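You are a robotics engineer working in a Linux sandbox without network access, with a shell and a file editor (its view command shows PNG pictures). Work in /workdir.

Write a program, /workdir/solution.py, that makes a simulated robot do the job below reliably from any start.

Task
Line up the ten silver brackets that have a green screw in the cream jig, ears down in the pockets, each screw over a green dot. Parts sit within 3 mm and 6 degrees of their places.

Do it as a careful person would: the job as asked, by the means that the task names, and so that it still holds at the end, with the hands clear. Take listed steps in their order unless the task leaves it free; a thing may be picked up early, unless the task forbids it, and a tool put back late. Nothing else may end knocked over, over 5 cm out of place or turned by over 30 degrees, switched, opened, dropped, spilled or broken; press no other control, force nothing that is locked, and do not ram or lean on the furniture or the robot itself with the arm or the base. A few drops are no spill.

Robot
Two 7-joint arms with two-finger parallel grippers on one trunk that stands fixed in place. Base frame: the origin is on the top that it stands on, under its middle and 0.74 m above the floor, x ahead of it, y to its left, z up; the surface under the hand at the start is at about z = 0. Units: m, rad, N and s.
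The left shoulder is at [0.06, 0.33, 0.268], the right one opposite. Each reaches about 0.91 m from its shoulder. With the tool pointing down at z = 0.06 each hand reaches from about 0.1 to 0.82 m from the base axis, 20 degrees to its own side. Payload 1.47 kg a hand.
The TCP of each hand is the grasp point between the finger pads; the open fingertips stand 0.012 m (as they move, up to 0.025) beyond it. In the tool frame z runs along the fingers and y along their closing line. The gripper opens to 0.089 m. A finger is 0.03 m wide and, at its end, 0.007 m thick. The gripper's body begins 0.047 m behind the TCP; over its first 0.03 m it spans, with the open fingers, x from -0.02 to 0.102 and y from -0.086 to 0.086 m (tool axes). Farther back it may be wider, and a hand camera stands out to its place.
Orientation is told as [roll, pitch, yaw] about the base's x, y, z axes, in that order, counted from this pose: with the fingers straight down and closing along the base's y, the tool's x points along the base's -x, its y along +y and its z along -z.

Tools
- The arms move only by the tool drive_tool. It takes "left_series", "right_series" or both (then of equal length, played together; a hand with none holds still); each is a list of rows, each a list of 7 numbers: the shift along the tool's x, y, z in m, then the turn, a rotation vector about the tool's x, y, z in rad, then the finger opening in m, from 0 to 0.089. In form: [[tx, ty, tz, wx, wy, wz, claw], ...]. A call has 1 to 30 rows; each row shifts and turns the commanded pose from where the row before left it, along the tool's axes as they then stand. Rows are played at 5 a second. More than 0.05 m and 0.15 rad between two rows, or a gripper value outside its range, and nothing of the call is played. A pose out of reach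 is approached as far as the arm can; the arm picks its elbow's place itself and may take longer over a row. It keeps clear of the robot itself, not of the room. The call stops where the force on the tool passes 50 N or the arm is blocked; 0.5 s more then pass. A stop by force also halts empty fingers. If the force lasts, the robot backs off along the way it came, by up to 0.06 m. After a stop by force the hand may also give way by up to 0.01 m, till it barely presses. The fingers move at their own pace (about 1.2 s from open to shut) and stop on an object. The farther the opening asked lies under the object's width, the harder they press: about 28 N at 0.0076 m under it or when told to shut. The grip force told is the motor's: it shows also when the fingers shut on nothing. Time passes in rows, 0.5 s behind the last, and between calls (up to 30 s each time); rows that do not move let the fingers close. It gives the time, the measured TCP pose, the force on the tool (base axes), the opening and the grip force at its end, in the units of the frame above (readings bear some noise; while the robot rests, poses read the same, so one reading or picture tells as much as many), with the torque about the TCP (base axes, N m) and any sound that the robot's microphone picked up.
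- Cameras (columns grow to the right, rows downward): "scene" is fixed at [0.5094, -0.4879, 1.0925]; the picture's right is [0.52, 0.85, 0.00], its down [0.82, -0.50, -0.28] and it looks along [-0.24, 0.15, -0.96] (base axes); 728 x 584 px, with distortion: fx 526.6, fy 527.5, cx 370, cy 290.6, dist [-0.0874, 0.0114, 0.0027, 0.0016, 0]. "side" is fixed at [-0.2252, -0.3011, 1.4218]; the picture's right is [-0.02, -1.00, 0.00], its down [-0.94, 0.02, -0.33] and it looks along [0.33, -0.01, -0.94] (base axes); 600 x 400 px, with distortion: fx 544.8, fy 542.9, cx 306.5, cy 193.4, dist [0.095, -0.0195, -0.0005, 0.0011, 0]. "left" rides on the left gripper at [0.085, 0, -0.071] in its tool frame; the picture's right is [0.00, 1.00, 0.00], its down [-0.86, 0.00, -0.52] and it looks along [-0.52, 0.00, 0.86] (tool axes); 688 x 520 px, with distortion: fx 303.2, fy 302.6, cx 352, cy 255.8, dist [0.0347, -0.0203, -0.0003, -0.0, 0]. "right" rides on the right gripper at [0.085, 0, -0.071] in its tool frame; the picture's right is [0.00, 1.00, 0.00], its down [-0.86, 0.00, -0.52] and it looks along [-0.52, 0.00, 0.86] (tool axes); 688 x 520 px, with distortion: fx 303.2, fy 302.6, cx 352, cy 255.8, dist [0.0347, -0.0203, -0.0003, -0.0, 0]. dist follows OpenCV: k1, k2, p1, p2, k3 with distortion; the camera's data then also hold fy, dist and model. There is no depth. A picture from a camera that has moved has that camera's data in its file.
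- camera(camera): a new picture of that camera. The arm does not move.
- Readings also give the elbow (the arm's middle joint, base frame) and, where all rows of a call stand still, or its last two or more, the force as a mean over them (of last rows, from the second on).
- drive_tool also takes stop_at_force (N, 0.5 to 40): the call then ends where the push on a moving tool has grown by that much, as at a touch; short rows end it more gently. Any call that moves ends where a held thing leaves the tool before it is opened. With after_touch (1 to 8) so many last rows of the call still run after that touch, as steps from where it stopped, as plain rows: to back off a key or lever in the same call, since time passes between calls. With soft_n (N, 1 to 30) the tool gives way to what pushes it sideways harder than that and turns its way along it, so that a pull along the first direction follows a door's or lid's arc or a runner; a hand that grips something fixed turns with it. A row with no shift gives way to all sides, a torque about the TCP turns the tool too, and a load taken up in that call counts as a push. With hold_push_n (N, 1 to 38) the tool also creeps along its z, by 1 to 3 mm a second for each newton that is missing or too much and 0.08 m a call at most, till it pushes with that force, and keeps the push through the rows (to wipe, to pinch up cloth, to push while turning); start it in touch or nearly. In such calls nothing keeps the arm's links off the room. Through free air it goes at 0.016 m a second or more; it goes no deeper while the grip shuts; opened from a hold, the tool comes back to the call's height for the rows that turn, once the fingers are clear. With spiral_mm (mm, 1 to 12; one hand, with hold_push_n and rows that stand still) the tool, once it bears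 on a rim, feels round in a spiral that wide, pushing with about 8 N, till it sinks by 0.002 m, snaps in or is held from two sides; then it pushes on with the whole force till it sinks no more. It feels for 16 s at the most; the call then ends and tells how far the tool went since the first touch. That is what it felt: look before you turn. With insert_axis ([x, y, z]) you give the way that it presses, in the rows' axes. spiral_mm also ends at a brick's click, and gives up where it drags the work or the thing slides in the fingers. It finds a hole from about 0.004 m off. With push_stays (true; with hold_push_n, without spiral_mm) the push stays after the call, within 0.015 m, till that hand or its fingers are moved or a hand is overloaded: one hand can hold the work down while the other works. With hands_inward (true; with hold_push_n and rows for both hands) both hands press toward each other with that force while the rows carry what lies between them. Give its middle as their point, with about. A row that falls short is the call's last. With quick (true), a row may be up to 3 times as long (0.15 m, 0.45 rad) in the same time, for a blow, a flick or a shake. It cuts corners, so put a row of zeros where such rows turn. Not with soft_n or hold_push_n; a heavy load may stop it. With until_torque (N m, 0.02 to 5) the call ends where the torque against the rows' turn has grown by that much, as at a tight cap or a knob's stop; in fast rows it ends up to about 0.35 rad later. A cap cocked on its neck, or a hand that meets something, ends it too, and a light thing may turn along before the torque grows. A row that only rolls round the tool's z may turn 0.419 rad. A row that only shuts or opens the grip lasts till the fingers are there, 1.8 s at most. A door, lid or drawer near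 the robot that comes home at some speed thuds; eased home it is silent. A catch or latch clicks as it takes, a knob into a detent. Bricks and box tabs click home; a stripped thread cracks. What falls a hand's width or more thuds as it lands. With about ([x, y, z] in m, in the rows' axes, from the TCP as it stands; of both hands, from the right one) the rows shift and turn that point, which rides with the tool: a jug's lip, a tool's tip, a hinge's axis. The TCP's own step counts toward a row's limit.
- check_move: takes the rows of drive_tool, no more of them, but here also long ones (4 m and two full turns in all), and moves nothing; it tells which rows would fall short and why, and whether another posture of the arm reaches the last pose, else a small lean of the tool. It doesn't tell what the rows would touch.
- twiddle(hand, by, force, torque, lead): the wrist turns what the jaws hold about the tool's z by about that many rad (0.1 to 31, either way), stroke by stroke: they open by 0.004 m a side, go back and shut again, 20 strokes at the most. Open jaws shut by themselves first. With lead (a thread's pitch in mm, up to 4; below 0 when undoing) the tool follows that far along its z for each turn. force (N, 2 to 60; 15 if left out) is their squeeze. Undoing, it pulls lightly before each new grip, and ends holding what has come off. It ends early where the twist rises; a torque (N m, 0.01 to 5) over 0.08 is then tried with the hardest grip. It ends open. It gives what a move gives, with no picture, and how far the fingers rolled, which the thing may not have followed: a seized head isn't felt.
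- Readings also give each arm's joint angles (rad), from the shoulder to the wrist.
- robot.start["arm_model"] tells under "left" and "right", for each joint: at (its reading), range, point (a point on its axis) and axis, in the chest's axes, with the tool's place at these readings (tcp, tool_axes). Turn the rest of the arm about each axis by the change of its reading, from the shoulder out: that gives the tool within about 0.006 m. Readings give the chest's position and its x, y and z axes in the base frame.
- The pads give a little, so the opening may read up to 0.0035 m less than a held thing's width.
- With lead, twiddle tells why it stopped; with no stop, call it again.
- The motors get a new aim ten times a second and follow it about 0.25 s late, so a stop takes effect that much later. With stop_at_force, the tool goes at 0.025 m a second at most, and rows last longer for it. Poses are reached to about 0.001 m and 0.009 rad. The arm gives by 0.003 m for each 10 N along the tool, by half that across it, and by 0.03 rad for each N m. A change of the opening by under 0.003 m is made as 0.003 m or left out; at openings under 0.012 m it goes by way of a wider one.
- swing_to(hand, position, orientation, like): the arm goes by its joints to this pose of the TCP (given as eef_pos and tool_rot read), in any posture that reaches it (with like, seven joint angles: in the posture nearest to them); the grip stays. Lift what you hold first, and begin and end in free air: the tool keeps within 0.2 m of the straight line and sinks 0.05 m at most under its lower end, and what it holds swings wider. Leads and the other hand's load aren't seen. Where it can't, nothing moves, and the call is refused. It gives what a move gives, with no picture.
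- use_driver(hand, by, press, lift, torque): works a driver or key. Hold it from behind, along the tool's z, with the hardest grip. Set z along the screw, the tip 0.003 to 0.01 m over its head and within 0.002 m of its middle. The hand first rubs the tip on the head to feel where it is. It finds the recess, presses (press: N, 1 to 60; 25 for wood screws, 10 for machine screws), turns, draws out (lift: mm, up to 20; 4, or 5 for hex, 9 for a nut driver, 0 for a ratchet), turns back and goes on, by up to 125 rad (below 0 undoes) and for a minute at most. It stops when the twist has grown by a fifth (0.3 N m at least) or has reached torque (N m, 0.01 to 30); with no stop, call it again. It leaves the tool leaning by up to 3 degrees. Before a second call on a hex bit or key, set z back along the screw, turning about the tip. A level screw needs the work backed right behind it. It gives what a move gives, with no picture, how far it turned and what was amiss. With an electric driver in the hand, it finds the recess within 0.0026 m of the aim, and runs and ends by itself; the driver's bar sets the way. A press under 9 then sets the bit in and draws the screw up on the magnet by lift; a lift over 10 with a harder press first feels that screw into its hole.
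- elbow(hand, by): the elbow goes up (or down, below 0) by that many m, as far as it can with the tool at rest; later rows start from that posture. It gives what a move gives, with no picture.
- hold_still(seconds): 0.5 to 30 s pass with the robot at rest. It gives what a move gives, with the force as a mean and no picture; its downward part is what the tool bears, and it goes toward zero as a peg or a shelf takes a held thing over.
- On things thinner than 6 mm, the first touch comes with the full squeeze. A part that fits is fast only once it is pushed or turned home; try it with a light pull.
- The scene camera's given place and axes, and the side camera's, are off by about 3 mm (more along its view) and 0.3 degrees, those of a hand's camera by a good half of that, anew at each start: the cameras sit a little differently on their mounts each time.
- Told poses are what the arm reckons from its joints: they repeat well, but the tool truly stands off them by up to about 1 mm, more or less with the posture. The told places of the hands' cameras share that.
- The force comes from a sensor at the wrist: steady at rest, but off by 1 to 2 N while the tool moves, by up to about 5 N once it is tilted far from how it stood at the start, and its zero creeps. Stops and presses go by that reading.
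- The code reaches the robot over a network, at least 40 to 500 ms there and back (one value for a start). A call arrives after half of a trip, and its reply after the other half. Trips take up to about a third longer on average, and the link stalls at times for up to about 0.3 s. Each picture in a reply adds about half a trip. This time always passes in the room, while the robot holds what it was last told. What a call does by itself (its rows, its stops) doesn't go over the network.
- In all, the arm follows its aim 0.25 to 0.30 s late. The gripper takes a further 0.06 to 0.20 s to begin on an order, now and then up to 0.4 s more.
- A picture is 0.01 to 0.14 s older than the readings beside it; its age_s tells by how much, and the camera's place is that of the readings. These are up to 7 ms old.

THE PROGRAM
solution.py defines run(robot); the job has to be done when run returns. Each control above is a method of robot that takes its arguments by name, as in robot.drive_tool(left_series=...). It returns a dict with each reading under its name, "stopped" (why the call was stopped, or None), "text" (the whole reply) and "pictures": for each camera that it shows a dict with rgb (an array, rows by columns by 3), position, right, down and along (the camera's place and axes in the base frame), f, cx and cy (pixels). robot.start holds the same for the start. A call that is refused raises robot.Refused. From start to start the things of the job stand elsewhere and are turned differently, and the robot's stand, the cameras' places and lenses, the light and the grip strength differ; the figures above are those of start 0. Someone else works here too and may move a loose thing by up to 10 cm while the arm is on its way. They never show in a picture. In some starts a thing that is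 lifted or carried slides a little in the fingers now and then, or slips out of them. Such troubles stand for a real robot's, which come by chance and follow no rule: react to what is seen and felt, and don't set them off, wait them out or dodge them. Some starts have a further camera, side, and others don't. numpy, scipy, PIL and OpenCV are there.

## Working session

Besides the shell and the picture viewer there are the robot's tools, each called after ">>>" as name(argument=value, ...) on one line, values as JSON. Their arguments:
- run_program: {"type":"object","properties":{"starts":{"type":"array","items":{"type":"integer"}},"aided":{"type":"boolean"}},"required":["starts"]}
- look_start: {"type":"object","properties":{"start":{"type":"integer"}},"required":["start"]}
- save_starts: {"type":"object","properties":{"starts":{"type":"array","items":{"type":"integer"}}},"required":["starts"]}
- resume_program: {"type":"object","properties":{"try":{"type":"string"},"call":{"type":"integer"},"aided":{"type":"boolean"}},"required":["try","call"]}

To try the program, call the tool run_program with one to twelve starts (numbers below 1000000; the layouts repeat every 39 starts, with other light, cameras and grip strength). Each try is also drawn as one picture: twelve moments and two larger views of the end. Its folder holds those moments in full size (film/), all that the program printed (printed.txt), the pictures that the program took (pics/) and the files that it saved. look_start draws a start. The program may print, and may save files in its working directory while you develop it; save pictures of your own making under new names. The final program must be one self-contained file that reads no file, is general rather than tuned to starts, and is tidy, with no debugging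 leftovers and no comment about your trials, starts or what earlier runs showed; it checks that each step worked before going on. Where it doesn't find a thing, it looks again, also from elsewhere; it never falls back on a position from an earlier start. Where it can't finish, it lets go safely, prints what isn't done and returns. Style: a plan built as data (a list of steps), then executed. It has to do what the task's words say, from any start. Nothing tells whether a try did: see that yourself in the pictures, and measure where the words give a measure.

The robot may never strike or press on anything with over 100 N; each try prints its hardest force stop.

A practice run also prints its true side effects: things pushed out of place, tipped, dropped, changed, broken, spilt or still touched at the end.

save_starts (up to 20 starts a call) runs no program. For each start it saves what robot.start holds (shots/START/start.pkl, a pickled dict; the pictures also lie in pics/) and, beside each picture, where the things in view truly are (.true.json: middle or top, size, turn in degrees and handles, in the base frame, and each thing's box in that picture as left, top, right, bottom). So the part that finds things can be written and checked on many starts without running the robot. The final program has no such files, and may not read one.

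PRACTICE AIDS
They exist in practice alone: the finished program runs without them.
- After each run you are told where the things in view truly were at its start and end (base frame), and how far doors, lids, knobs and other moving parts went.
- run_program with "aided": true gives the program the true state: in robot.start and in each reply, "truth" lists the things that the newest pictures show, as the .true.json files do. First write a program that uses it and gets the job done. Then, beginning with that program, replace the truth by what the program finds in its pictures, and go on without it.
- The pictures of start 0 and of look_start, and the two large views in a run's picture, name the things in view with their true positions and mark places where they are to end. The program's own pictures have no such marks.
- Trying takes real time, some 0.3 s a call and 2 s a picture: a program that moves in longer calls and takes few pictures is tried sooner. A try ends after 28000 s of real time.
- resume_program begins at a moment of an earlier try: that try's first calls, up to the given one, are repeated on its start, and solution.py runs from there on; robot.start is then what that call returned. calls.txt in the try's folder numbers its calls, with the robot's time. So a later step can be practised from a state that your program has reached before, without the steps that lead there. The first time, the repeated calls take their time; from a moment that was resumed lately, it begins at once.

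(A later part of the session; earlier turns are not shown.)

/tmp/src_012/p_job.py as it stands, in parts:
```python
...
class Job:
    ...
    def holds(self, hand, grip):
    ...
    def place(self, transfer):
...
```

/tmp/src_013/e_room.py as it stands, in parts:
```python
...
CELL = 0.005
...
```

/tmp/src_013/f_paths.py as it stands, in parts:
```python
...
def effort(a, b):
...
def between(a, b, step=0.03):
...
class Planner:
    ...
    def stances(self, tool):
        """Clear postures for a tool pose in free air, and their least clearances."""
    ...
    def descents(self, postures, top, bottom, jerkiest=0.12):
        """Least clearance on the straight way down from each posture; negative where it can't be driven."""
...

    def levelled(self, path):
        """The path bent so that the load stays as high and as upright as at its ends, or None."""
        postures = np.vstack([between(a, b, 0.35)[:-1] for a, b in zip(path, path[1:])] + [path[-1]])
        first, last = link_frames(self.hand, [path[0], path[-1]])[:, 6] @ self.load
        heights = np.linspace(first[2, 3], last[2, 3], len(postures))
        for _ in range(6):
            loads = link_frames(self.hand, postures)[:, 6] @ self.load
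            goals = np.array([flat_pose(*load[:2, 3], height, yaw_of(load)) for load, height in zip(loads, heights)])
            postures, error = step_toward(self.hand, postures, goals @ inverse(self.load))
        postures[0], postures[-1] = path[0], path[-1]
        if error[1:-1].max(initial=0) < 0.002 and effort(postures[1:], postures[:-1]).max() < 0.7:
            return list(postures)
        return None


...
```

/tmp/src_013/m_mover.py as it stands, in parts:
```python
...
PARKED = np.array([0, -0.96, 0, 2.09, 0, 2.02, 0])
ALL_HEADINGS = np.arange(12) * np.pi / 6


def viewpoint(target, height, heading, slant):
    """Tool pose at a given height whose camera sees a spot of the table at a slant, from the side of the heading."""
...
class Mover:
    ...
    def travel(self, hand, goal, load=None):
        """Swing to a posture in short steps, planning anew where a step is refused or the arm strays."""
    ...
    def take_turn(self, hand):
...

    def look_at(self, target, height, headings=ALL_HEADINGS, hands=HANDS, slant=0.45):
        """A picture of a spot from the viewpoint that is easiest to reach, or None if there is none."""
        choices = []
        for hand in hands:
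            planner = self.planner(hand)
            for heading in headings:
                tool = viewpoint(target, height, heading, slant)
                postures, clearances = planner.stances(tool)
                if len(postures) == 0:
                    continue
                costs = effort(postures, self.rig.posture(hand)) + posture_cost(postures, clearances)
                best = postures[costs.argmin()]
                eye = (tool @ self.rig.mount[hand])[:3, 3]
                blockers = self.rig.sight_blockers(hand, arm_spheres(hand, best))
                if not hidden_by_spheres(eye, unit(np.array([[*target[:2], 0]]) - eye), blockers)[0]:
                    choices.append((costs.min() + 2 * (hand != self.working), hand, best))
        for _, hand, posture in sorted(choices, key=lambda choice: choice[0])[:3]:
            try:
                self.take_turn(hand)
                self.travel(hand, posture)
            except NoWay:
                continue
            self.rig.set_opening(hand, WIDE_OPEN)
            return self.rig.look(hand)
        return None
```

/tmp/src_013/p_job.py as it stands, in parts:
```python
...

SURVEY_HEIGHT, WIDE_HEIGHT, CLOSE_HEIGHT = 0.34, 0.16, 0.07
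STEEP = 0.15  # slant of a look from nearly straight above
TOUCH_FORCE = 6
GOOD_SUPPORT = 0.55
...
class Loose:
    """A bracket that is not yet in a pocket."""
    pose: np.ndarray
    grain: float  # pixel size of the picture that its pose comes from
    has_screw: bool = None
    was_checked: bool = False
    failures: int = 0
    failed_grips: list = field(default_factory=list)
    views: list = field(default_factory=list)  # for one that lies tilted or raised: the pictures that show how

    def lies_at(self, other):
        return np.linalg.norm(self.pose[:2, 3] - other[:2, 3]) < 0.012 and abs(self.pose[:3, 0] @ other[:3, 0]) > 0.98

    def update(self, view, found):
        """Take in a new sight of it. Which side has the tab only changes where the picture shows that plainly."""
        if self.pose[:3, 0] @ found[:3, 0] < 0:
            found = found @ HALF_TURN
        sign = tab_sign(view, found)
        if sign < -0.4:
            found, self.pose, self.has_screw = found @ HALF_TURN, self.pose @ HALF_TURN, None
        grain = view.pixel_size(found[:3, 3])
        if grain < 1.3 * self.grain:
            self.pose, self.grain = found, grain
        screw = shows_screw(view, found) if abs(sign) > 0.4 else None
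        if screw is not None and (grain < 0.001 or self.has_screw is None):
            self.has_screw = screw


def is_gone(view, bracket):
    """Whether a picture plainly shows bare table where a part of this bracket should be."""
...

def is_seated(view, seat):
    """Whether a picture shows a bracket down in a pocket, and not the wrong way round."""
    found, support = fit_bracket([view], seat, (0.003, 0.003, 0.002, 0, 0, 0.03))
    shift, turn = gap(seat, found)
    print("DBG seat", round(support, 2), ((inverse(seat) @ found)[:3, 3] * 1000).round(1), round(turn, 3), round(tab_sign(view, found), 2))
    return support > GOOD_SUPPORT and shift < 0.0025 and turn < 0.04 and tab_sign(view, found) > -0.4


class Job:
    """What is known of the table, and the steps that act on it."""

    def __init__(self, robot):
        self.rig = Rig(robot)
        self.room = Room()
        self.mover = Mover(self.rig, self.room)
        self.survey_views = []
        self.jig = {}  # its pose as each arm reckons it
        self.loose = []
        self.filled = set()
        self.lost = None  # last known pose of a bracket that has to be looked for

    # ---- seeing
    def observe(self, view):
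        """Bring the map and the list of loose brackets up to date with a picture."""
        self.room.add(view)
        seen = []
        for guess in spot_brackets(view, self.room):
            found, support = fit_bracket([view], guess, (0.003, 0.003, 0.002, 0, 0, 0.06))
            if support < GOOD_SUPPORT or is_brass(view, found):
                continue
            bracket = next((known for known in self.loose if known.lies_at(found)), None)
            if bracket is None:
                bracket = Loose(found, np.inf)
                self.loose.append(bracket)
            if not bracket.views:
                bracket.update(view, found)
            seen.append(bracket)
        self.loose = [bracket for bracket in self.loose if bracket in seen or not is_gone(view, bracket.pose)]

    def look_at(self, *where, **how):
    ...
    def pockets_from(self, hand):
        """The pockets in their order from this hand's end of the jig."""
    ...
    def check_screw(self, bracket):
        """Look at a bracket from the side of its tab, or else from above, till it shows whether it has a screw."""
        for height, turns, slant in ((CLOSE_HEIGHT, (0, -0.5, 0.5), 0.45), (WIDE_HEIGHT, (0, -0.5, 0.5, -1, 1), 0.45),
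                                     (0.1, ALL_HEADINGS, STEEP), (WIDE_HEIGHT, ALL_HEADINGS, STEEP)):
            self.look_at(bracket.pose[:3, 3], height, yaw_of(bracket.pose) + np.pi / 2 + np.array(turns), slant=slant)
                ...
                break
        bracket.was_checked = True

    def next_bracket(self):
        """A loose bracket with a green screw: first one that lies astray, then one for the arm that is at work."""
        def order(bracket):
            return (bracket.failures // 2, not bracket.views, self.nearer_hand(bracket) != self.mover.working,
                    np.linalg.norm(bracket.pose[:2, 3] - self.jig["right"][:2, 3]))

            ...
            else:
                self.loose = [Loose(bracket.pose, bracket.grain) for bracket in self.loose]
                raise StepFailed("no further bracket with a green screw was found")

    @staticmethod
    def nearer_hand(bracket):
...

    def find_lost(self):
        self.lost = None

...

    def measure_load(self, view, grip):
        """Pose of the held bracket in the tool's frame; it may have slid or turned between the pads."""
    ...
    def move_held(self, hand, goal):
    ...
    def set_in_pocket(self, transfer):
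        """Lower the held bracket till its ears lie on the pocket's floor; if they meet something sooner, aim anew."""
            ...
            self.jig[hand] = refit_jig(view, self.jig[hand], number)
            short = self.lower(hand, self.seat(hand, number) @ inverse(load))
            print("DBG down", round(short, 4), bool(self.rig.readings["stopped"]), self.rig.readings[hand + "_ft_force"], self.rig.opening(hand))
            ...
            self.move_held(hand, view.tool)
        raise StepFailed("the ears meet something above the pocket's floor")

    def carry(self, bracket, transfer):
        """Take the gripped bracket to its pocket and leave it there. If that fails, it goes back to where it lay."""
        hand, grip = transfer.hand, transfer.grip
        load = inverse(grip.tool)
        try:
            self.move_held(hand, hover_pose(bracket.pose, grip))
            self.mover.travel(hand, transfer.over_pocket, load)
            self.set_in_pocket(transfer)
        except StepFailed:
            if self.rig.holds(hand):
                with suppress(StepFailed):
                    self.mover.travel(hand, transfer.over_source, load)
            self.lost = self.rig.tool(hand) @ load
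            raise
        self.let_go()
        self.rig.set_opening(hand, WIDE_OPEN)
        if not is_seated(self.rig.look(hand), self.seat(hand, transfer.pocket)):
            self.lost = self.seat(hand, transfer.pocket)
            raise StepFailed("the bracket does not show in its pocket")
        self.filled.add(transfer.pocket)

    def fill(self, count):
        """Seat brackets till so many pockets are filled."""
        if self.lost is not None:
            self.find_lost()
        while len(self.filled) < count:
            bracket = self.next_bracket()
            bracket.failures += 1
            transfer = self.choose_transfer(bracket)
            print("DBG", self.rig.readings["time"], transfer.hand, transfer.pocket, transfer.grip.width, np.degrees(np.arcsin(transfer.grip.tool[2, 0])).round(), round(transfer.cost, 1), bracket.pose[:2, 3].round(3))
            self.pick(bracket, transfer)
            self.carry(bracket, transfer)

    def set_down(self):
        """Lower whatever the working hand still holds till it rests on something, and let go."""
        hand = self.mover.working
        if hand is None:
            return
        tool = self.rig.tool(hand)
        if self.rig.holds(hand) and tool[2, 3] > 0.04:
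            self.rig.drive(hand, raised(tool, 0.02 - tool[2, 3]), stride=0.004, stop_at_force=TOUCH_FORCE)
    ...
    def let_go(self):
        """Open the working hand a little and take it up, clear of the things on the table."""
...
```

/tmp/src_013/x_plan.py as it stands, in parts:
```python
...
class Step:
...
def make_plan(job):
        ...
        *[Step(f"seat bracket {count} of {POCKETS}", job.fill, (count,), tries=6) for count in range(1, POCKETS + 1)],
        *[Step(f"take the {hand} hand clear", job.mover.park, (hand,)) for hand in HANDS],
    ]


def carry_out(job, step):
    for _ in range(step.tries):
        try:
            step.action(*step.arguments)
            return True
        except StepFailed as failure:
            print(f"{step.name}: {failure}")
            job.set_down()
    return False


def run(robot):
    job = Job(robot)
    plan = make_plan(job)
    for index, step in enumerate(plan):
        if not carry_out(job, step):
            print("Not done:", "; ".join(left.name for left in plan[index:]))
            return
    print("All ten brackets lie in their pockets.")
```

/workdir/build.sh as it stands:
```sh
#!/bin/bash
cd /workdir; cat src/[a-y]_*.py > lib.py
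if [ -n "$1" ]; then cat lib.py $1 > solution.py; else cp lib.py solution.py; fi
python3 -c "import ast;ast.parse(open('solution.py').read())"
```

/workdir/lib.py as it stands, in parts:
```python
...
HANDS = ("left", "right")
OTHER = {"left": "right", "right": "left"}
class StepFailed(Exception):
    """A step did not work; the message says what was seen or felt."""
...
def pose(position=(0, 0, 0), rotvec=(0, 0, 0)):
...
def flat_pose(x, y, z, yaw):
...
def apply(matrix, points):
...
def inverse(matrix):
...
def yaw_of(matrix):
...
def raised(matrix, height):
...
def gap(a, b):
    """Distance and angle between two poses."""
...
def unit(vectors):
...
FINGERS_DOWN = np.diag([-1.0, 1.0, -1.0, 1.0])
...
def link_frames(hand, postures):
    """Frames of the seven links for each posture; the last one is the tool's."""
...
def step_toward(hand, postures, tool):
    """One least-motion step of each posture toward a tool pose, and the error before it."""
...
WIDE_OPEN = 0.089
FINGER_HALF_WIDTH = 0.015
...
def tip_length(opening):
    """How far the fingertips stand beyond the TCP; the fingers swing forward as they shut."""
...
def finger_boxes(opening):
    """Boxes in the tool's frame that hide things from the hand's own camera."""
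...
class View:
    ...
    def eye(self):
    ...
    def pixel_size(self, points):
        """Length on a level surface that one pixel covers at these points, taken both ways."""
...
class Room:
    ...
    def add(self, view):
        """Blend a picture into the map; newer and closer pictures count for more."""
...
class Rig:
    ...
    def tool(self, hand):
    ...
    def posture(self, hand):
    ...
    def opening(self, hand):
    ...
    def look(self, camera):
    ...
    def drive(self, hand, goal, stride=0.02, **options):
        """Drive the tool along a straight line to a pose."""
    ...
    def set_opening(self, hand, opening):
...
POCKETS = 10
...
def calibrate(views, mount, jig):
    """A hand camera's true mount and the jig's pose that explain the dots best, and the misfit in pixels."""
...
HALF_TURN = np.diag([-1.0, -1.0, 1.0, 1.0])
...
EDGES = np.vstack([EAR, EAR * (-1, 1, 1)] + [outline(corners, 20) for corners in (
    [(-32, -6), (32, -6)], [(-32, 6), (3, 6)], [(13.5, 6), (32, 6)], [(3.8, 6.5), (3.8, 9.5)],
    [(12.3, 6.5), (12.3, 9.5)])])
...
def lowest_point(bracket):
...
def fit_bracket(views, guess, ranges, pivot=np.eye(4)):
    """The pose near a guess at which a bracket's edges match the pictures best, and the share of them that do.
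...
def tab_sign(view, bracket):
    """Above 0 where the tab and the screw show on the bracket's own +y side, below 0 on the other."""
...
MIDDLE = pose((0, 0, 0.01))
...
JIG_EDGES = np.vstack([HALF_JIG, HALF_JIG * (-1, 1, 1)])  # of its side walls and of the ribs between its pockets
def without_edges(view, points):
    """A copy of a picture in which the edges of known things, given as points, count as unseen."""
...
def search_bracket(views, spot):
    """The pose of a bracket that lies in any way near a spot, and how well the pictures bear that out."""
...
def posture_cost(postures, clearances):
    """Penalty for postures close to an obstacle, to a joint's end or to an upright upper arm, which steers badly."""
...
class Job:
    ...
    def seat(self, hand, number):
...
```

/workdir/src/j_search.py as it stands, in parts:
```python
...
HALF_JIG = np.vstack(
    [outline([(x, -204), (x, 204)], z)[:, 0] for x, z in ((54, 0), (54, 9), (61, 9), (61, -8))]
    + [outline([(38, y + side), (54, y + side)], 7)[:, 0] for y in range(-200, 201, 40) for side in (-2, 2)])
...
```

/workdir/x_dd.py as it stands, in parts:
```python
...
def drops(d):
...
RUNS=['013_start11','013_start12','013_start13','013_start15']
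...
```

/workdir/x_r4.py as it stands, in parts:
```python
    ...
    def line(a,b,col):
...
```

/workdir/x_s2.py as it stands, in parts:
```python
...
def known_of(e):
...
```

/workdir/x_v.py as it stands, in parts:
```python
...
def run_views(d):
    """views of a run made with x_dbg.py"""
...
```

View /workdir/t.png

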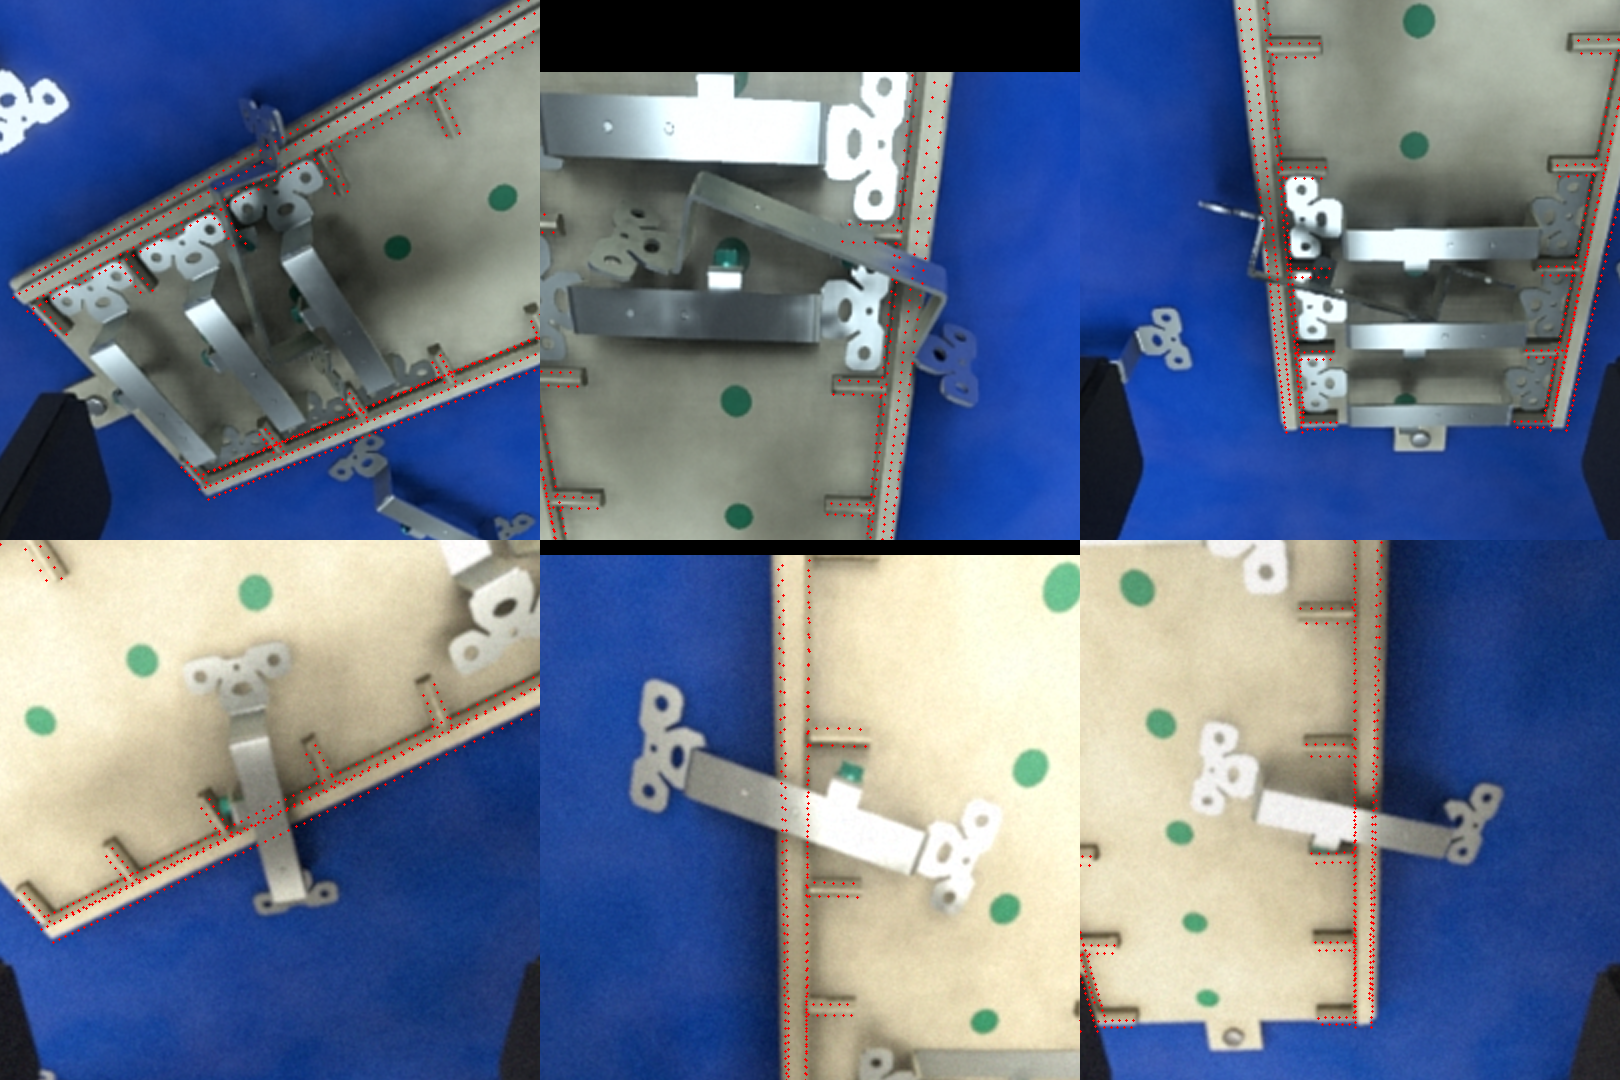

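```bash
cd /workdir && cat > x_s3.py <<'EOF'
from x_s2 import *
rng=np.random.default_rng(1); res=[]
for d in RUNS[int(sys.argv[1])::2]:
    vs_,told,mount=run_views(d); J={}
    for e in drops(d):
        h=e['views'][0].hand
        if h not in J: J[h]=calibrate([v for v in vs_[:20] if v.hand==h and v.tool[2,3]<0.12][:4],told[h],e['jig'])[1]
        t=e['truth']; kn=known_of(e)
        a=rng.uniform(0,6.28); spot=np.array([*t['centre'][:2],0.02])+0.07*np.array([np.cos(a),np.sin(a),0]); line=[]
        for it in range(4):
            pts=np.vstack([apply(J[h],JIG_EDGES)]+[apply(k,EDGES[:,0]) for k in kn])
            vs=[without_edges(v,pts) for v in e['views']]
            b,s=search_bracket(vs,spot); c=apply(b,[0,0,0.01]); dd=min(np.linalg.norm(c-u['centre']) for u in e['all']); dk=min([np.linalg.norm(c-apply(k,[0,0,0.01])) for k in kn]+[1])
            line.append(f"{s:.2f} d{np.linalg.norm(c-t['centre'])*1000:.0f}/{dd*1000:.0f}/k{dk*1000:.0f} t{np.degrees(np.arccos(b[2,2])):.0f} y{np.degrees(yaw_of(b)):.0f}")
            if (dd>0.004 and s<0.6) or dk<0.005: break
            kn=kn+[b]
        print(d[4:],t['tilt'],t['yaw'],' | '.join(line),flush=True)
EOF
export OMP_NUM_THREADS=1; (python3 x_s3.py 0 > /tmp/o0 2>&1 &) ; timeout 570 python3 x_s3.py 1 > /tmp/o1 2>&1; sleep 5; cat /tmp/o0 /tmp/o1
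```

```text
start11 138 16.0 0.75 d1/1/k62 t139 y16 | 0.21 d2/2/k2 t137 y17
start11 7 -20.0 0.73 d79/1/k49 t168 y53 | 0.70 d1/1/k79 t7 y-20 | 0.20 d90/28/k29 t130 y98
start11 0 0.0 0.77 d1/1/k183 t0 y0 | 0.19 d90/90/k90 t121 y12
start11 10 26.0 0.73 d1/1/k47 t10 y26 | 0.22 d4/4/k4 t87 y26
start13 180 0.0 0.74 d2/2/k114 t180 y0 | 0.34 d52/52/k52 t79 y92
start13 123 -6.0 0.66 d24/1/k119 t180 y-179 | 0.46 d1/1/k24 t124 y-5 | 0.21 d55/55/k55 t109 y-127
start13 5 -16.0 0.79 d1/1/k186 t5 y-16 | 0.73 d110/1/k111 t180 y-179 | 0.25 d53/53/k54 t101 y92
start12 64 -17.0 0.47 d2/2/k34 t61 y-18 | 0.20 d153/12/k13 t34 y28
start12 5 21.0 0.83 d0/0/k100 t5 y21 | 0.22 d56/56/k55 t103 y89
start12 7 -11.0 0.72 d2/2/k120 t7 y-11 | 0.50 d28/28/k29 t86 y90
start12 5 -28.0 0.72 d1/1/k97 t5 y-28 | 0.58 d113/1/k113 t8 y-11 | 0.15 d19/19/k19 t96 y92
start15 9 -42.0 0.60 d1/1/k28 t9 y-42 | 0.21 d67/51/k51 t75 y132
start15 0 7.0 0.72 d1/1/k138 t0 y7 | 0.37 d88/88/k88 t96 y89
start15 5 11.0 0.85 d1/1/k134 t5 y11 | 0.80 d102/102/k102 t0 y3 | 0.24 d26/26/k26 t121 y7
start15 5 24.0 0.80 d0/0/k53 t5 y24 | 0.21 d46/46/k46 t120 y96
```

```bash
cd /workdir
cat > src/n_grips.py <<'EOF'
# -------------------------------------------------------------------- grips

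HOVER = 0.046  # height of a bracket's lowest point while it is carried
LEGS, BRIDGE, EAR_EDGES = (0.066, 0.08), (0.0116, 0.024), (0.0335, 0.046)  # width, and the opening to come in with


@dataclass(eq=False)
class Grip:
    """A way to hold a bracket: the tool's pose and the side that the fingers come from, both in its frame."""
    tool: np.ndarray
    side: np.ndarray
    width: float
    opening: float
    cost: float

    def way_up(self, bracket):
        return bracket[:3, :3] @ self.side

    def suits(self, bracket):
        """Whether the fingers come from above and stay over the ground that a bracket in this pose rests on."""
        tips = apply(bracket @ self.tool, [(x, 0, tip_length(self.width)) for x in (-FINGER_HALF_WIDTH, FINGER_HALF_WIDTH)])
        return self.way_up(bracket)[2] > 0.6 and tips[:, 2].min() > lowest_point(bracket)

    def hover_pose(self, bracket):
        way = self.way_up(bracket)
        return pose(way / way[2] * max(HOVER - lowest_point(bracket), 0.038)) @ bracket @ self.tool


def make_grips(tips, leans, part, cost):
    """The fingertips come down a frame's z axis and shut along its y; the hand may lean about that line."""
    def tool(yaw, lean):
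        return (tips @ flat_pose(0, 0, FINGER_HALF_WIDTH * abs(np.sin(lean)), yaw) @ FINGERS_DOWN
                @ pose(rotvec=(0, lean, 0)) @ pose((0, 0, -tip_length(part[0]))))

    return [Grip(tool(yaw, lean), tips[:3, 2], *part, cost + 4 * lean ** 2 + 0.8 * abs(lean))
            for yaw in (0, np.pi) for lean in np.radians(leans)]


def all_grips():
    """From above: by the legs or across the bridge. From the side: by the legs, past the ears. From below: by an ear."""
    grips = make_grips(flat_pose(0, 0, 0.0045, np.pi / 2), (0, -15, 15, -30, 30, -45), LEGS, 0)
    for x in (-0.018, 0.029):
        grips += make_grips(pose((x, 0, 0.009)), (0, -15, 15, -30, 30), BRIDGE, 1.5)
    for flip, (slant, depth) in product((np.eye(4), HALF_TURN), ((0, 0.021), (0, 0.015), (0.26, 0.018), (0.52, 0.019))):
        ear_edge = flip @ pose((0, 0.0168, 0.0025), (-np.pi / 2 - slant, 0, 0))
        grips += make_grips(ear_edge @ flat_pose(0, -FINGER_HALF_WIDTH, -depth, np.pi / 2), (0,), LEGS,
                            5 + 2 * slant - 100 * depth)
    for x in (-0.048, 0.048):
        grips += make_grips(pose((x, 0, 0.005), (np.pi, 0, 0)), (0, -20, 20), EAR_EDGES, 3)
    return sorted(grips, key=lambda grip: grip.cost)


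GRIPS = all_grips()


def fingers_crowd(tool, opening, points):
    """Whether the open fingers would meet one of the points on their way down to a pose."""
    points = points[np.linalg.norm(points[:, :2] - tool[:2, 3], axis=1) < 0.12]
    local = np.vstack([apply(inverse(raised(tool, height)), points) for height in (0, 0.007, 0.014)])[:, None]
    boxes = finger_boxes(opening)
    return ((local > boxes[:, 0] - 0.001) & (local < boxes[:, 1] + 0.001)).all(axis=2).any()


@dataclass
class Transfer:
    """One carry: who takes the bracket how, from which posture, and to which seat."""
    hand: str
    pocket: int  # None for a seat on the bare table
    seat: np.ndarray
    grip: Grip
    over_source: np.ndarray
    over_seat: np.ndarray
    is_level: bool
    cost: float


class Chooser:
    """Finds the hand, grip and postures for carrying one bracket."""

    def __init__(self, mover, source, obstacles, failed_grips):
        self.mover, self.source, self.known = mover, source, {}
        self.grip_costs = {grip: grip.cost + 4 * fingers_crowd(source @ grip.tool, grip.opening, obstacles)
                           + 2 * failed_grips.count(grip) for grip in GRIPS if grip.suits(source)}

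    def approaches(self, hand, grip, bracket):
        """Postures over a bracket's place from which the hand can go straight to it, and their costs."""
        key = (hand, grip, bracket.tobytes())
        if key not in self.known:
            planner = self.mover.planner(hand, grip.opening)
            top, bottom = grip.hover_pose(bracket), bracket @ grip.tool
            postures, clearances = planner.stances(top)
            if len(postures):
                stride = 1 + len(postures) // 60
                postures = postures[::stride]
                clearances = np.minimum(clearances[::stride], planner.descents(postures, top, bottom))
            usable = clearances > 0
            self.known[key] = postures[usable], posture_cost(postures[usable], clearances[usable])
        return self.known[key]

    def posture_pairs(self, hand, grip, seat):
        """A few unlike pairs of postures over the bracket and over its seat, with their costs; the cheapest first."""
        starts, start_costs = self.approaches(hand, grip, self.source)
        if len(starts) == 0 or not grip.suits(seat):
            return
        ends, end_costs = self.approaches(hand, grip, seat)
        start_costs = start_costs + 0.2 * effort(starts, self.mover.rig.posture(hand)) + self.grip_costs[grip]
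        costs = start_costs[:, None] + 0.6 * effort(starts[:, None], ends) + end_costs
        for _ in range(3):
            if not np.isfinite(costs).any():
                return
            start, end = np.unravel_index(costs.argmin(), costs.shape)
            yield costs[start, end], starts[start], ends[end]
            costs[np.ix_(effort(starts, starts[start]) < 1, effort(ends, ends[end]) < 1)] = np.inf

    def route(self, hand, grip, start, end, **options):
        planner = self.mover.planner(hand, grip.width, inverse(grip.tool))
        return planner.route(start, end, self.mover.random, **options)

    def cheapest(self, hand, pocket, seat):
        """The cheapest carry by one hand to one seat, or None. One that can't stay low and level costs more."""
        best = None
        for grip in sorted(self.grip_costs, key=self.grip_costs.get):
            if best and best.cost < self.grip_costs[grip] + 1:
                break
            for cost, start, end in self.posture_pairs(hand, grip, seat):
                if best and best.cost <= cost:
                    break
                is_level = self.route(hand, grip, start, end, level_only=True) is not None
                if is_level or not best or cost + 8 < best.cost:
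                    best = Transfer(hand, pocket, seat, grip, start, end, is_level, cost + 8 * (not is_level))
        return best

    def choose(self, seats):
        """A carry to the first of the seats (hand, pocket, pose) that allows a level one, else any, else None."""
        others = []
        for transfer in filter(None, (self.cheapest(*seat) for seat in seats)):
            if transfer.is_level:
                return transfer
            others.append(transfer)
        return next((transfer for transfer in sorted(others, key=lambda transfer: transfer.cost)
                     if self.route(transfer.hand, transfer.grip, transfer.over_source, transfer.over_seat)), None)


EOF
python3 - <<'EOF'
p='src/f_paths.py'; s=open(p).read()
a=s.index("    def levelled"); b=s.index("        postures[0], postures[-1] = path[0]")
s=s[:a]+'''    def levelled(self, path):
        """The path bent so that the load's height and tilt pass evenly from those at one end to the other, or None."""
        postures = np.vstack([between(a, b, 0.35)[:-1] for a, b in zip(path, path[1:])] + [path[-1]])
        first, last = link_frames(self.hand, [path[0], path[-1]])[:, 6] @ self.load
        third_rows = np.linspace(first[2], last[2], len(postures))
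        for _ in range(6):
            loads = link_frames(self.hand, postures)[:, 6] @ self.load
            turns = np.cross(unit(third_rows[:, :3]), loads[:, 2, :3])
            loads[:, :3, :3] = loads[:, :3, :3] @ Rotation.from_rotvec(turns).as_matrix()
            loads[:, 2, 3] = third_rows[:, 3]
            postures, error = step_toward(self.hand, postures, loads @ inverse(self.load))
'''+s[b:]
open(p,'w').write(s)
p='src/e_room.py'; s=open(p).read()
s=s.rstrip('\n')+'''

    def bare_spots(self, radius):
        """Points of the table around which it is bare."""
        around = CELL * ndimage.distance_transform_edt(self.blueness > 0.5)
        return self.cells[::12, ::12][around[::12, ::12] > radius]


'''
open(p,'w').write(s)
p='src/j_search.py'; s=open(p).read()
s=s.replace("(61, 9), (61, -8)","(61.5, 9), (61.5, -8)")
open(p,'w').write(s)
EOF
cat x_choose.py
```

```text
from x_room import *
import sys,collections
cnt=collections.Counter()
for s in map(int,sys.argv[1:]):
    rig,room=room_of(s); jx,jy=jig_of(s); jig=flat_pose(jx,jy-0.007,JIG_FLOOR,0); mv=Mover(rig,room)
    # truth-like leaflet for planning tests
    lf=[t for t in truth(s) if t['name']=='leaflet' and abs(t['centre'][1]-jy)<0.3]
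    if lf: c=lf[0]['centre']; room.leaflets=np.array([[c[0]-0.1,c[1]-0.215,c[1]+0.215],[c[0]-0.1,jy+0.56,jy+1.0]])
    B=[flat_pose(*t['centre'][:2],0,np.radians(t['yaw'])) for t in truth(s) if t['name']=='zinc bracket']
    bare=[flat_pose(*t['centre'][:2],0,np.radians(t['yaw'])) for t in truth(s) if 'bare' in t['name']]
    B.sort(key=lambda b:(b[1,3]<0,np.linalg.norm(b[:2,3]-jig[:2,3]))); free=list(range(10)); Q={h:PARKED for h in HANDS}; rig.posture=lambda h:Q[h]
    t0=time.time(); line=[]
    while B:
        b=B.pop(0); obs=np.vstack([apply(o,EDGES[:,0]) for o in B+bare]+[room.clutter()]); ch=Chooser(mv,b,obs,[]); t1=time.time()
        best=ch.choose([(h,n,pocket_pose(jig,n)) for h in (HANDS if b[1,3]>0 else HANDS[::-1]) for n in (free[::-1] if h=='left' else free)]); t1=time.time()-t1
        if not best: line.append(f'NONE{b[:2,3].round(2)}'); continue
        h=best.hand; free.remove(best.pocket); g=best.grip
        if mv.working!=h: Q[h]=PARKED
        mv.working=h
        r1=mv.planner(h,g.opening).route(Q[h],best.over_source,mv.random)
        pl=mv.planner(h,g.width,inverse(g.tool)); r2=pl.route(best.over_source,best.over_pocket,mv.random); Q[h]=best.over_pocket
        zmax=max((link_frames(h,between(a,c))[:,6]@pl.load)[:,2,3].max() for a,c in zip(r2,r2[1:])) if r2 else -1
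        lean=int(round(np.degrees(np.arcsin(g.tool[2,0]))))
        line.append(f"{h[0]}{best.pocket}{'A' if g.width>.05 else 'B'}{lean or ''}:{best.cost:.1f}"+(f'[{len(r1) if r1 else "X"}]' if not r1 or len(r1)>3 else '')+(f'(z{zmax:.2f}@{b[0,3]:.2f},{b[1,3]:.2f})' if not 0<zmax<0.065 else '')+(f'<{t1:.0f}s>' if t1>8 else ''))
    print(s,round(jx,2),round(jy,2),' '.join(line),round(time.time()-t0),flush=True)
```

```bash
cd /workdir && python3 - <<'EOF'
p='src/p_job.py'; s=open(p).read()
def sub(old,new,cnt=1):
    global s
    assert old in s,old
    s=s.replace(old,new,cnt)
def between(a,b,new):
    global s
    i=s.index(a); j=s.index(b,i) if b else len(s); s=s[:i]+new+s[j:]
sub('''SURVEY_HEIGHT, WIDE_HEIGHT, CLOSE_HEIGHT = 0.34, 0.16, 0.07
STEEP = 0.15  # slant of a look from nearly straight above
''','''SURVEY_HEIGHT, WIDE_HEIGHT, SEARCH_HEIGHT, CLOSE_HEIGHT = 0.34, 0.16, 0.13, 0.07
''')
between('def is_seated','class Job','''def sits_in(seat, bracket):
    shift, turn = gap(seat, bracket)
    return shift < 0.0025 and turn < 0.04


def is_seated(view, seat):
    """Whether a picture shows a bracket down in a pocket, and not the wrong way round."""
    found, support = fit_bracket([view], seat, (0.003, 0.003, 0.002, 0, 0, 0.03))
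    print("DBG seat", round(support, 2), ((inverse(seat) @ found)[:3, 3] * 1000).round(1), round(gap(seat, found)[1], 3), round(tab_sign(view, found), 2))
    return support > GOOD_SUPPORT and sits_in(seat, found) and tab_sign(view, found) > -0.4


''')
sub('''        self.filled = set()
        self.lost = None  # last known pose of a bracket that has to be looked for
''','''        self.lost = []  # brackets that have to be looked for near their last known pose
        self.not_found = []
        self.filled = set()
        self.pocket_failures = [0] * POCKETS
''')
sub("self.loose = [bracket for bracket in self.loose if bracket in seen or not is_gone(view, bracket.pose)]",
'''self.loose = [bracket for bracket in self.loose
                      if bracket in seen or bracket.views or not is_gone(view, bracket.pose)]''')
sub("((CLOSE_HEIGHT, (0, -0.5, 0.5), 0.45), (WIDE_HEIGHT, (0, -0.5, 0.5, -1, 1), 0.45),","((CLOSE_HEIGHT, NEARLY, OBLIQUE), (WIDE_HEIGHT, (*NEARLY, -1, 1), OBLIQUE),")
sub('''            else:
                self.loose = [Loose(bracket.pose, bracket.grain) for bracket in self.loose]
''','''            else:
                self.loose = [Loose(bracket.pose, bracket.grain) for bracket in self.loose]
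                self.lost, self.not_found = self.not_found, []
''')
between('    def find_lost','    def measure_load','''    def known_edges(self, hand):
        """Points on the edges of the jig, of the brackets in it and of the loose ones."""
        brackets = [self.seat(hand, number) for number in self.filled] + [bracket.pose for bracket in self.loose]
        return np.vstack([apply(self.jig[hand], JIG_EDGES)] + [apply(bracket, EDGES[:, 0]) for bracket in brackets])

    def lose(self, bracket):
        self.loose = [other for other in self.loose if other is not bracket]
        self.lost.append(bracket)

    def find_lost(self, bracket):
        """Look from three sides where a bracket went missing, and work out how it lies now."""
        spot, heading, known = bracket.pose[:3, 3], self.mover.random.uniform(0, 2 * np.pi), list(self.loose)
        edges = {hand: self.known_edges(hand) for hand in HANDS}
        views = [self.look_at(spot, SEARCH_HEIGHT, heading + 2.1 * side + np.array([*NEARLY, -1, 1]), slant=slant)
                 for side, slant in enumerate((OBLIQUE, STEEP, OBLIQUE))]
        views = [without_edges(view, edges[view.hand]) for view in views if view is not None]
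        found, score = search_bracket(views, spot) if views else (None, 0)
        print("DBG found", len(views), round(score, 2), found is not None and (apply(found, MIDDLE[:3, 3]).round(4), Rotation.from_matrix(found[:3, :3]).as_euler("xyz", degrees=True).round()))
        self.lost.remove(bracket)
        if score < 0.4:
            bracket.pose = pose((*self.mover.random.normal(0, 0.05, 2), 0)) @ bracket.pose
            self.not_found.append(bracket)
            return
        self.loose = [other for other in self.loose if other in known or gap(other.pose, found)[0] > 0.025]
        pockets = {number for number in range(POCKETS) if sits_in(self.seat(views[-1].hand, number), found)}
        self.filled |= pockets
        if not pockets:
            lies_flat = np.abs(apply(found, EDGES[:, 0]) - EDGES[:, 0])[:, 2].max() < 0.002
            bracket.pose, bracket.grain, bracket.views = found, np.inf, [] if lies_flat else views
            self.loose.append(bracket)

    def check_row(self):
        """Look over all pockets once more, and seat anew what does not show in its place."""
        doubtful = set(self.filled)
        for slant, number in product((STEEP, OBLIQUE), self.pockets_from(self.mover.working)):
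            if number in doubtful:
                view = self.mover.look_at(self.seat(self.mover.working, number)[:3, 3], 0.1, slant=slant)
                seats = {other: self.seat(view.hand, other) for other in doubtful} if view else {}
                doubtful -= {other for other, seat in seats.items()
                             if view.pixel_size(seat[:3, 3]) < 0.0009 and is_seated(view, seat)}
        self.filled -= doubtful
        self.lost += [Loose(self.seat(self.mover.working, number), np.inf, True) for number in doubtful]
        self.fill(POCKETS)

    # ---- carrying

    def obstacles(self, bracket):
        """Points on what the fingers must not meet when they reach for a bracket."""
        hand, clutter = self.nearer_hand(bracket), self.room.clutter()
        for frame, half_size in ((flat_pose(*bracket.pose[:3, 3], yaw_of(bracket.pose)), (0.06, 0.03)),
                                 (self.jig[hand], (0.08, 0.22))):
            clutter = clutter[(np.abs(apply(inverse(frame), clutter)[:, :2]) > half_size).any(axis=1)]
        others = [other.pose for other in self.loose if other is not bracket]
        others += [self.seat(hand, number) for number in self.filled]
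        return np.vstack([clutter, apply(self.jig[hand], JIG_EDGES)] + [apply(other, EDGES[:, 0]) for other in others])

    def table_seats(self, bracket, roll):
        """Poses on bare patches of the table near a bracket, in which it is rolled about its length."""
        spots = sorted(self.room.bare_spots(0.075), key=lambda spot: np.linalg.norm(spot - bracket.pose[:3, 3]))
        rolled = pose(rotvec=(roll, 0, 0))
        return [flat_pose(*spot[:2], 0.004 - lowest_point(rolled), yaw_of(bracket.pose) + turn) @ rolled
                for spot in spots[:12:3] for turn in np.radians([0, 45, -45, 90, -90, 135, -135, 180])]

    def choose_transfer(self, bracket):
        """A carry into a free pocket, or else onto the table, so that the bracket comes to rest more upright."""
        chooser = Chooser(self.mover, bracket.pose, self.obstacles(bracket), bracket.failed_grips)
        hands = self.nearer_hand(bracket), OTHER[self.nearer_hand(bracket)]
        seats = [(hand, number, self.seat(hand, number))
                 for hand in hands for number in self.pockets_from(hand) if number not in self.filled]
        transfer = chooser.choose(sorted(seats, key=lambda seat: self.pocket_failures[seat[1]]))
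        for roll in np.radians([0, 40, -40, 110, -110, 135]):
            transfer = transfer or chooser.choose([(hand, None, seat) for hand in hands
                                                   for seat in self.table_seats(bracket, roll)])
        if transfer is None:
            raise StepFailed("no hand can take the bracket")
        return transfer

    def lower(self, hand, goal, way_up):
        """Line up over a pose and feel the way down to it; returns how far short of it the hand ended."""
        def shortfall():
            return (self.rig.tool(hand) - goal)[:3, 3] @ way_up

        planner = self.mover.planner(hand, self.rig.opening(hand))
        if planner.descents(self.rig.posture(hand), self.rig.tool(hand), goal, jerkiest=0.35)[0] < -0.3:
            raise StepFailed(f"the {hand} arm has no room to go down")
        self.rig.drive(hand, pose(shortfall() * way_up) @ goal)
        self.rig.drive(hand, goal, stride=0.004, stop_at_force=TOUCH_FORCE)
        return shortfall()

    def approach(self, bracket, transfer):
        """Go over a bracket and see how it truly lies."""
        hand, planned = transfer.hand, bracket.pose
        self.mover.take_turn(hand)
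        self.rig.set_opening(hand, transfer.grip.opening)
        self.mover.travel(hand, transfer.over_source)
        view = self.rig.look(hand)
        self.observe(view)
        if bracket not in self.loose:
            raise StepFailed("the bracket is no longer where it was seen")
        tilt = 0.05 if bracket.views else 0
        found, support = fit_bracket([view] + bracket.views, bracket.pose, (0.004, 0.004, 0.003, tilt, tilt, 0.04))
        shift, turn = gap(planned, found)
        print("DBG hover", round(support, 2), found[:3, 3].round(4), round(np.degrees(yaw_of(found)), 1), round(shift, 4), round(turn, 2), bracket.has_screw)
        if support < (0.4 if bracket.views else GOOD_SUPPORT):
            self.lose(bracket)
            raise StepFailed("the bracket does not show clearly where it was seen")
        bracket.pose = found
        if not bracket.has_screw or shift > 0.015 or turn > 0.3:
            raise StepFailed("the bracket does not lie as it was seen before")

    def grasp(self, bracket, transfer):
        """Go down and shut the fingers; if they don't end as far apart as they should, open them and back off."""
        hand, grip, above = transfer.hand, transfer.grip, self.rig.tool(transfer.hand)
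        bracket.failed_grips.append(grip)
        short = self.lower(hand, bracket.pose @ grip.tool, grip.way_up(bracket.pose))
        if short < 0.005:
            if self.rig.readings["stopped"]:
                self.rig.drive(hand, raised(self.rig.tool(hand), 0.0015))
            self.rig.set_opening(hand, grip.width - 0.009)
        width = self.rig.opening(hand)
        print("DBG grip", round(short, 4), width, self.rig.readings[hand + "_grasp_force"], self.rig.readings[hand + "_ft_force"])
        if not -0.005 < width - grip.width < 0.003:
            self.rig.set_opening(hand, grip.opening)
            self.rig.drive(hand, above)
            if bracket.views:
                self.lose(bracket)
            raise StepFailed(f"the fingers ended {short:.3f} m short of the bracket and {width:.3f} m apart")
        self.lose(bracket)

''')
sub("short = self.lower(hand, self.seat(hand, number) @ inverse(load))","short = self.lower(hand, self.seat(hand, number) @ inverse(load), grip.side)")
sub('''        raise StepFailed("the ears meet something above the pocket's floor")''','''        self.pocket_failures[number] += 1
        self.lost.append(Loose(transfer.seat, np.inf, True))
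        raise StepFailed("the ears meet something above the pocket's floor")''')
between('    def carry','    def set_down','''    def carry(self, bracket, transfer):
        """Take the gripped bracket to its seat and leave it there. If that fails, it goes back to where it lay."""
        hand, grip, load = transfer.hand, transfer.grip, inverse(transfer.grip.tool)
        try:
            self.move_held(hand, grip.hover_pose(bracket.pose))
            self.mover.travel(hand, transfer.over_seat, load)
            if transfer.pocket is None:
                self.lower(hand, transfer.seat @ grip.tool, grip.way_up(transfer.seat))
            else:
                self.set_in_pocket(transfer)
        except StepFailed:
            if self.rig.holds(hand):
                with suppress(StepFailed):
                    self.mover.travel(hand, transfer.over_source, load)
            raise
        finally:
            bracket.pose = self.rig.tool(hand) @ load
        self.let_go()

    def confirm_seat(self, bracket, transfer):
        self.rig.set_opening(transfer.hand, WIDE_OPEN)
        if not is_seated(self.rig.look(transfer.hand), self.seat(transfer.hand, transfer.pocket)):
            raise StepFailed("the bracket does not show in its pocket")
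        self.lost.remove(bracket)
        self.filled.add(transfer.pocket)

    def fill(self, count):
        """Seat brackets till so many pockets are filled; an overturned one is first set right on the table."""
        for _ in range(5):
            for bracket in list(self.lost):
                self.find_lost(bracket)
            if len(self.filled) >= count:
                return
            bracket = self.next_bracket()
            bracket.failures += 1
            transfer = self.choose_transfer(bracket)
            print("DBG", self.rig.readings["time"], transfer.hand, transfer.pocket, transfer.grip.width, transfer.grip.side.round(2), np.degrees(np.arcsin(transfer.grip.tool[2, 0])).round(), round(transfer.cost, 1), bracket.pose[:2, 3].round(3), transfer.seat[:3, 3].round(3), Rotation.from_matrix(transfer.seat[:3, :3]).as_euler("xyz", degrees=True).round())
            self.approach(bracket, transfer)
            self.grasp(bracket, transfer)
            self.carry(bracket, transfer)
            if transfer.pocket is not None:
                self.confirm_seat(bracket, transfer)
        raise StepFailed("a bracket keeps coming to rest the wrong way up")

''')
open(p,'w').write(s)

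p='src/m_mover.py'; s=open(p).read()
sub("ALL_HEADINGS = np.arange(12) * np.pi / 6\n","ALL_HEADINGS = np.arange(12) * np.pi / 6\nNEARLY = (0, -0.5, 0.5)  # turns by which a heading may differ from the one wanted\nOBLIQUE, STEEP = 0.45, 0.15  # slants of a look\n")
sub("hands=HANDS, slant=0.45)","hands=HANDS, slant=OBLIQUE)")
open(p,'w').write(s)

p='src/x_plan.py'; s=open(p).read()
sub('''        *[Step(f"take the {hand} hand clear", job.mover.park, (hand,)) for hand in HANDS],
''','''        Step("check the whole row", job.check_row),
        *[Step(f"take the {hand} hand clear", job.mover.park, (hand,)) for hand in HANDS],
''')
between('def carry_out',None,'''def carry_out(job, step):
    """Try a step till it works; after a failure the hand first sets down what it holds."""
    for _ in range(step.tries):
        try:
            step.action(*step.arguments)
            return True
        except StepFailed as failure:
            print(f"{step.name}: {failure}")
        with suppress(StepFailed):
            job.set_down()
        if job.mover.bumps > 2:
            break
    return False


def run(robot):
    job = Job(robot)
    plan = make_plan(job)
    for index, step in enumerate(plan):
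        if not carry_out(job, step):
            print("Not done:", "; ".join(left.name for left in plan[index:]))
            return
    print("All ten brackets lie in their pockets.")
''')
open(p,'w').write(s)
EOF
sed -i 's/best.over_pocket/best.over_seat/g' x_choose.py; ./build.sh; export OMP_NUM_THREADS=1; (python3 x_choose.py 2 6 10 20 22 23 > /tmp/o0 2>&1 &); python3 x_choose.py 0 24 26 27 30 32 > /tmp/o1 2>&1; sleep 20; cat /tmp/o0 /tmp/o1
```

```text
2 0.3 -0.1 l9A:0.9 l8A:1.2 l7A:1.7 l6A:0.8 r0A15:1.6 r1A:1.1 r2A30:3.6 r3A:0.7 r4A:0.8 r5A-15:1.4 4
6 0.25 -0.35 r0B-15:2.9 r1A:1.1 r2A-15:2.7 r3B:2.6 r4B30:3.8 r5B:3.1 r6A30:4.3 r7A:1.9 r8A-15:2.2 r9A-15:2.0 6
10 0.25 -0.05 l9A-15:2.1 l5A-30:8.1 l8A:1.2 l7A:0.9 r0A:1.6 r1A:0.8 r2A:5.1 r3B:2.8 r4A:1.0 r6A-15:3.5[6] 11
20 0.3 -0.05 l9A15:1.2 l8A:0.6 l7B-15:2.9 l6A:1.0 r0A:1.2 r1A-15:1.8 r2A:2.2 r3A-15:1.8 r4A:1.1 r5A:1.2 3
22 0.3 -0.1 l9A:0.9 l8B15:3.6 l7A:1.3[4] r0A:5.4 r1A:1.5 r2A:2.0 r3A:0.9 r4A15:1.5 r5A-15:1.8 r6B:3.0[4] 5
23 0.3 0.0 l9B-15:3.7 l8A:1.6 l7A:1.4 l6A:1.1 l5A:1.0 r0A:1.1 r1A:1.2 r2A-15:6.8 r3A:1.4 r4A:1.5 4
0 0.3 -0.3 l9A:1.0 l8A:5.1 l7A:4.8 r0A:5.1 r1A:0.8 r2A:5.2[4] r3A:1.1 r4B:2.3 r5A:1.1 r6B:2.9 3
24 0.3 -0.3 l9B30:4.3 r0A:1.1 r1B-15:2.9 r2A:1.0 r3B-15:3.2 r4A:1.2 r5A:4.8 r6A:1.1 r7A:5.5 r8B:3.1 4
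26 0.3 0.0 l9A-15:5.3 l8A:0.9 l7A-15:5.8 l6A-15:1.3 l5A:0.8 r0A:1.4 r1A:4.8 r2B15:4.0[4] r3B-15:3.3 r4A-15:1.4 6
27 0.25 -0.1 l9A-15:1.2 l8A-15:1.9 l7A:1.4 l6A:5.0 l5A:0.8 r0B:3.1 r1B:2.9 r2A:0.7 r3A-15:1.4 r4A-15:2.6 4
30 0.25 -0.15 l9A:0.7 l8B:2.5 l7A:1.0 l6A:1.2 l5A:1.0 r0A:1.6[4] r1B-15:6.3[X] r3B-15:3.4 r2A:1.0 r4A-15:1.8 8
32 0.3 0.0 l9A:1.6 l8B:2.7 l7B30:4.6 l6A:1.0 l5B:2.3 r0A:1.2 r1A:1.2 r2A:0.9 r3B-15:3.3 r4B:3.1 5
```

```bash
cd /workdir && python3 - <<'EOF'
def edit(p,pairs):
    s=open(p).read()
    for old,new in pairs:
        assert old in s,(p,old); s=s.replace(old,new)
    open(p,'w').write(s)
edit('src/n_grips.py',[('''    def __init__(self, mover, source, obstacles, failed_grips):
        self.mover, self.source, self.known = mover, source, {}
        self.grip_costs = {grip: grip.cost + 4 * fingers_crowd(source @ grip.tool, grip.opening, obstacles)
                           + 2 * failed_grips.count(grip) for grip in GRIPS if grip.suits(source)}
''','''    def __init__(self, mover, source, obstacles, tried):
        self.mover, self.source, self.tried, self.known = mover, source, tried, {}
        self.grip_costs = {grip: grip.cost + 4 * fingers_crowd(source @ grip.tool, grip.opening, obstacles)
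                           + sum(transfer.grip is grip for transfer in tried) for grip in GRIPS if grip.suits(source)}
'''),('''        start_costs = start_costs + 0.2 * effort(starts, self.mover.rig.posture(hand)) + self.grip_costs[grip]
''','''        start_costs = (start_costs + 0.2 * effort(starts, self.mover.rig.posture(hand)) + self.grip_costs[grip]
                       + 2 * sum(effort(starts, transfer.over_source) < 0.6 for transfer in self.tried))
'''),('"""Finds the hand, grip and postures for carrying one bracket."""','"""Finds the hand, grip and postures for carrying one bracket, and shuns those that were tried on it."""')])
edit('src/p_job.py',[('''    failures: int = 0
    failed_grips: list = field(default_factory=list)
''','''    attempts: int = 0
    tried: list = field(default_factory=list)  # the transfers that were begun with it
'''),("bracket.failures // 2","bracket.attempts // 2"),("bracket.failures += 1","bracket.attempts += 1"),
("self.obstacles(bracket), bracket.failed_grips)","self.obstacles(bracket), bracket.tried)"),("        bracket.failed_grips.append(grip)\n",""),
("            self.approach(bracket, transfer)\n","            bracket.tried.append(transfer)\n            self.approach(bracket, transfer)\n")])
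EOF
./build.sh; sed -i 's/^        pl=mv.planner(h,g.width/        if not r1: print("noroute",b[:2,3],Q[h].round(2),best.over_source.round(2),mv.planner(h,g.opening).clearances(best.over_source[None]).round(2),mv.planner(h,g.opening).clearances(Q[h][None]).round(2),[bool(mv.planner(h,g.opening).route(q,best.over_source,mv.random)) for q in (Q[h],Q[h],PARKED,PARKED)])\n&/' x_choose.py; python3 x_choose.py 30
```

```text
noroute [ 0.045 -0.188] [ 1.38  1.09 -1.87  2.87 -1.99 -1.18  0.09] [-2.82 -1.33 -1.29  2.9   2.16 -1.42 -1.65] [[ 0.67  1.77  8.31  7.02  2.31  0.98  1.55 12.99]] [[ 3.69  2.26  7.89  6.58  1.61  3.58  4.03 12.11]] [True, True, True, True]
30 0.25 -0.15 l9A:0.7 l8B:2.5 l7A:1.0 l6A:1.2 l5A:1.0 r0A:1.6[4] r1B-15:6.3[X] r3B-15:3.4 r2A:1.0 r4A-15:1.8 13
```

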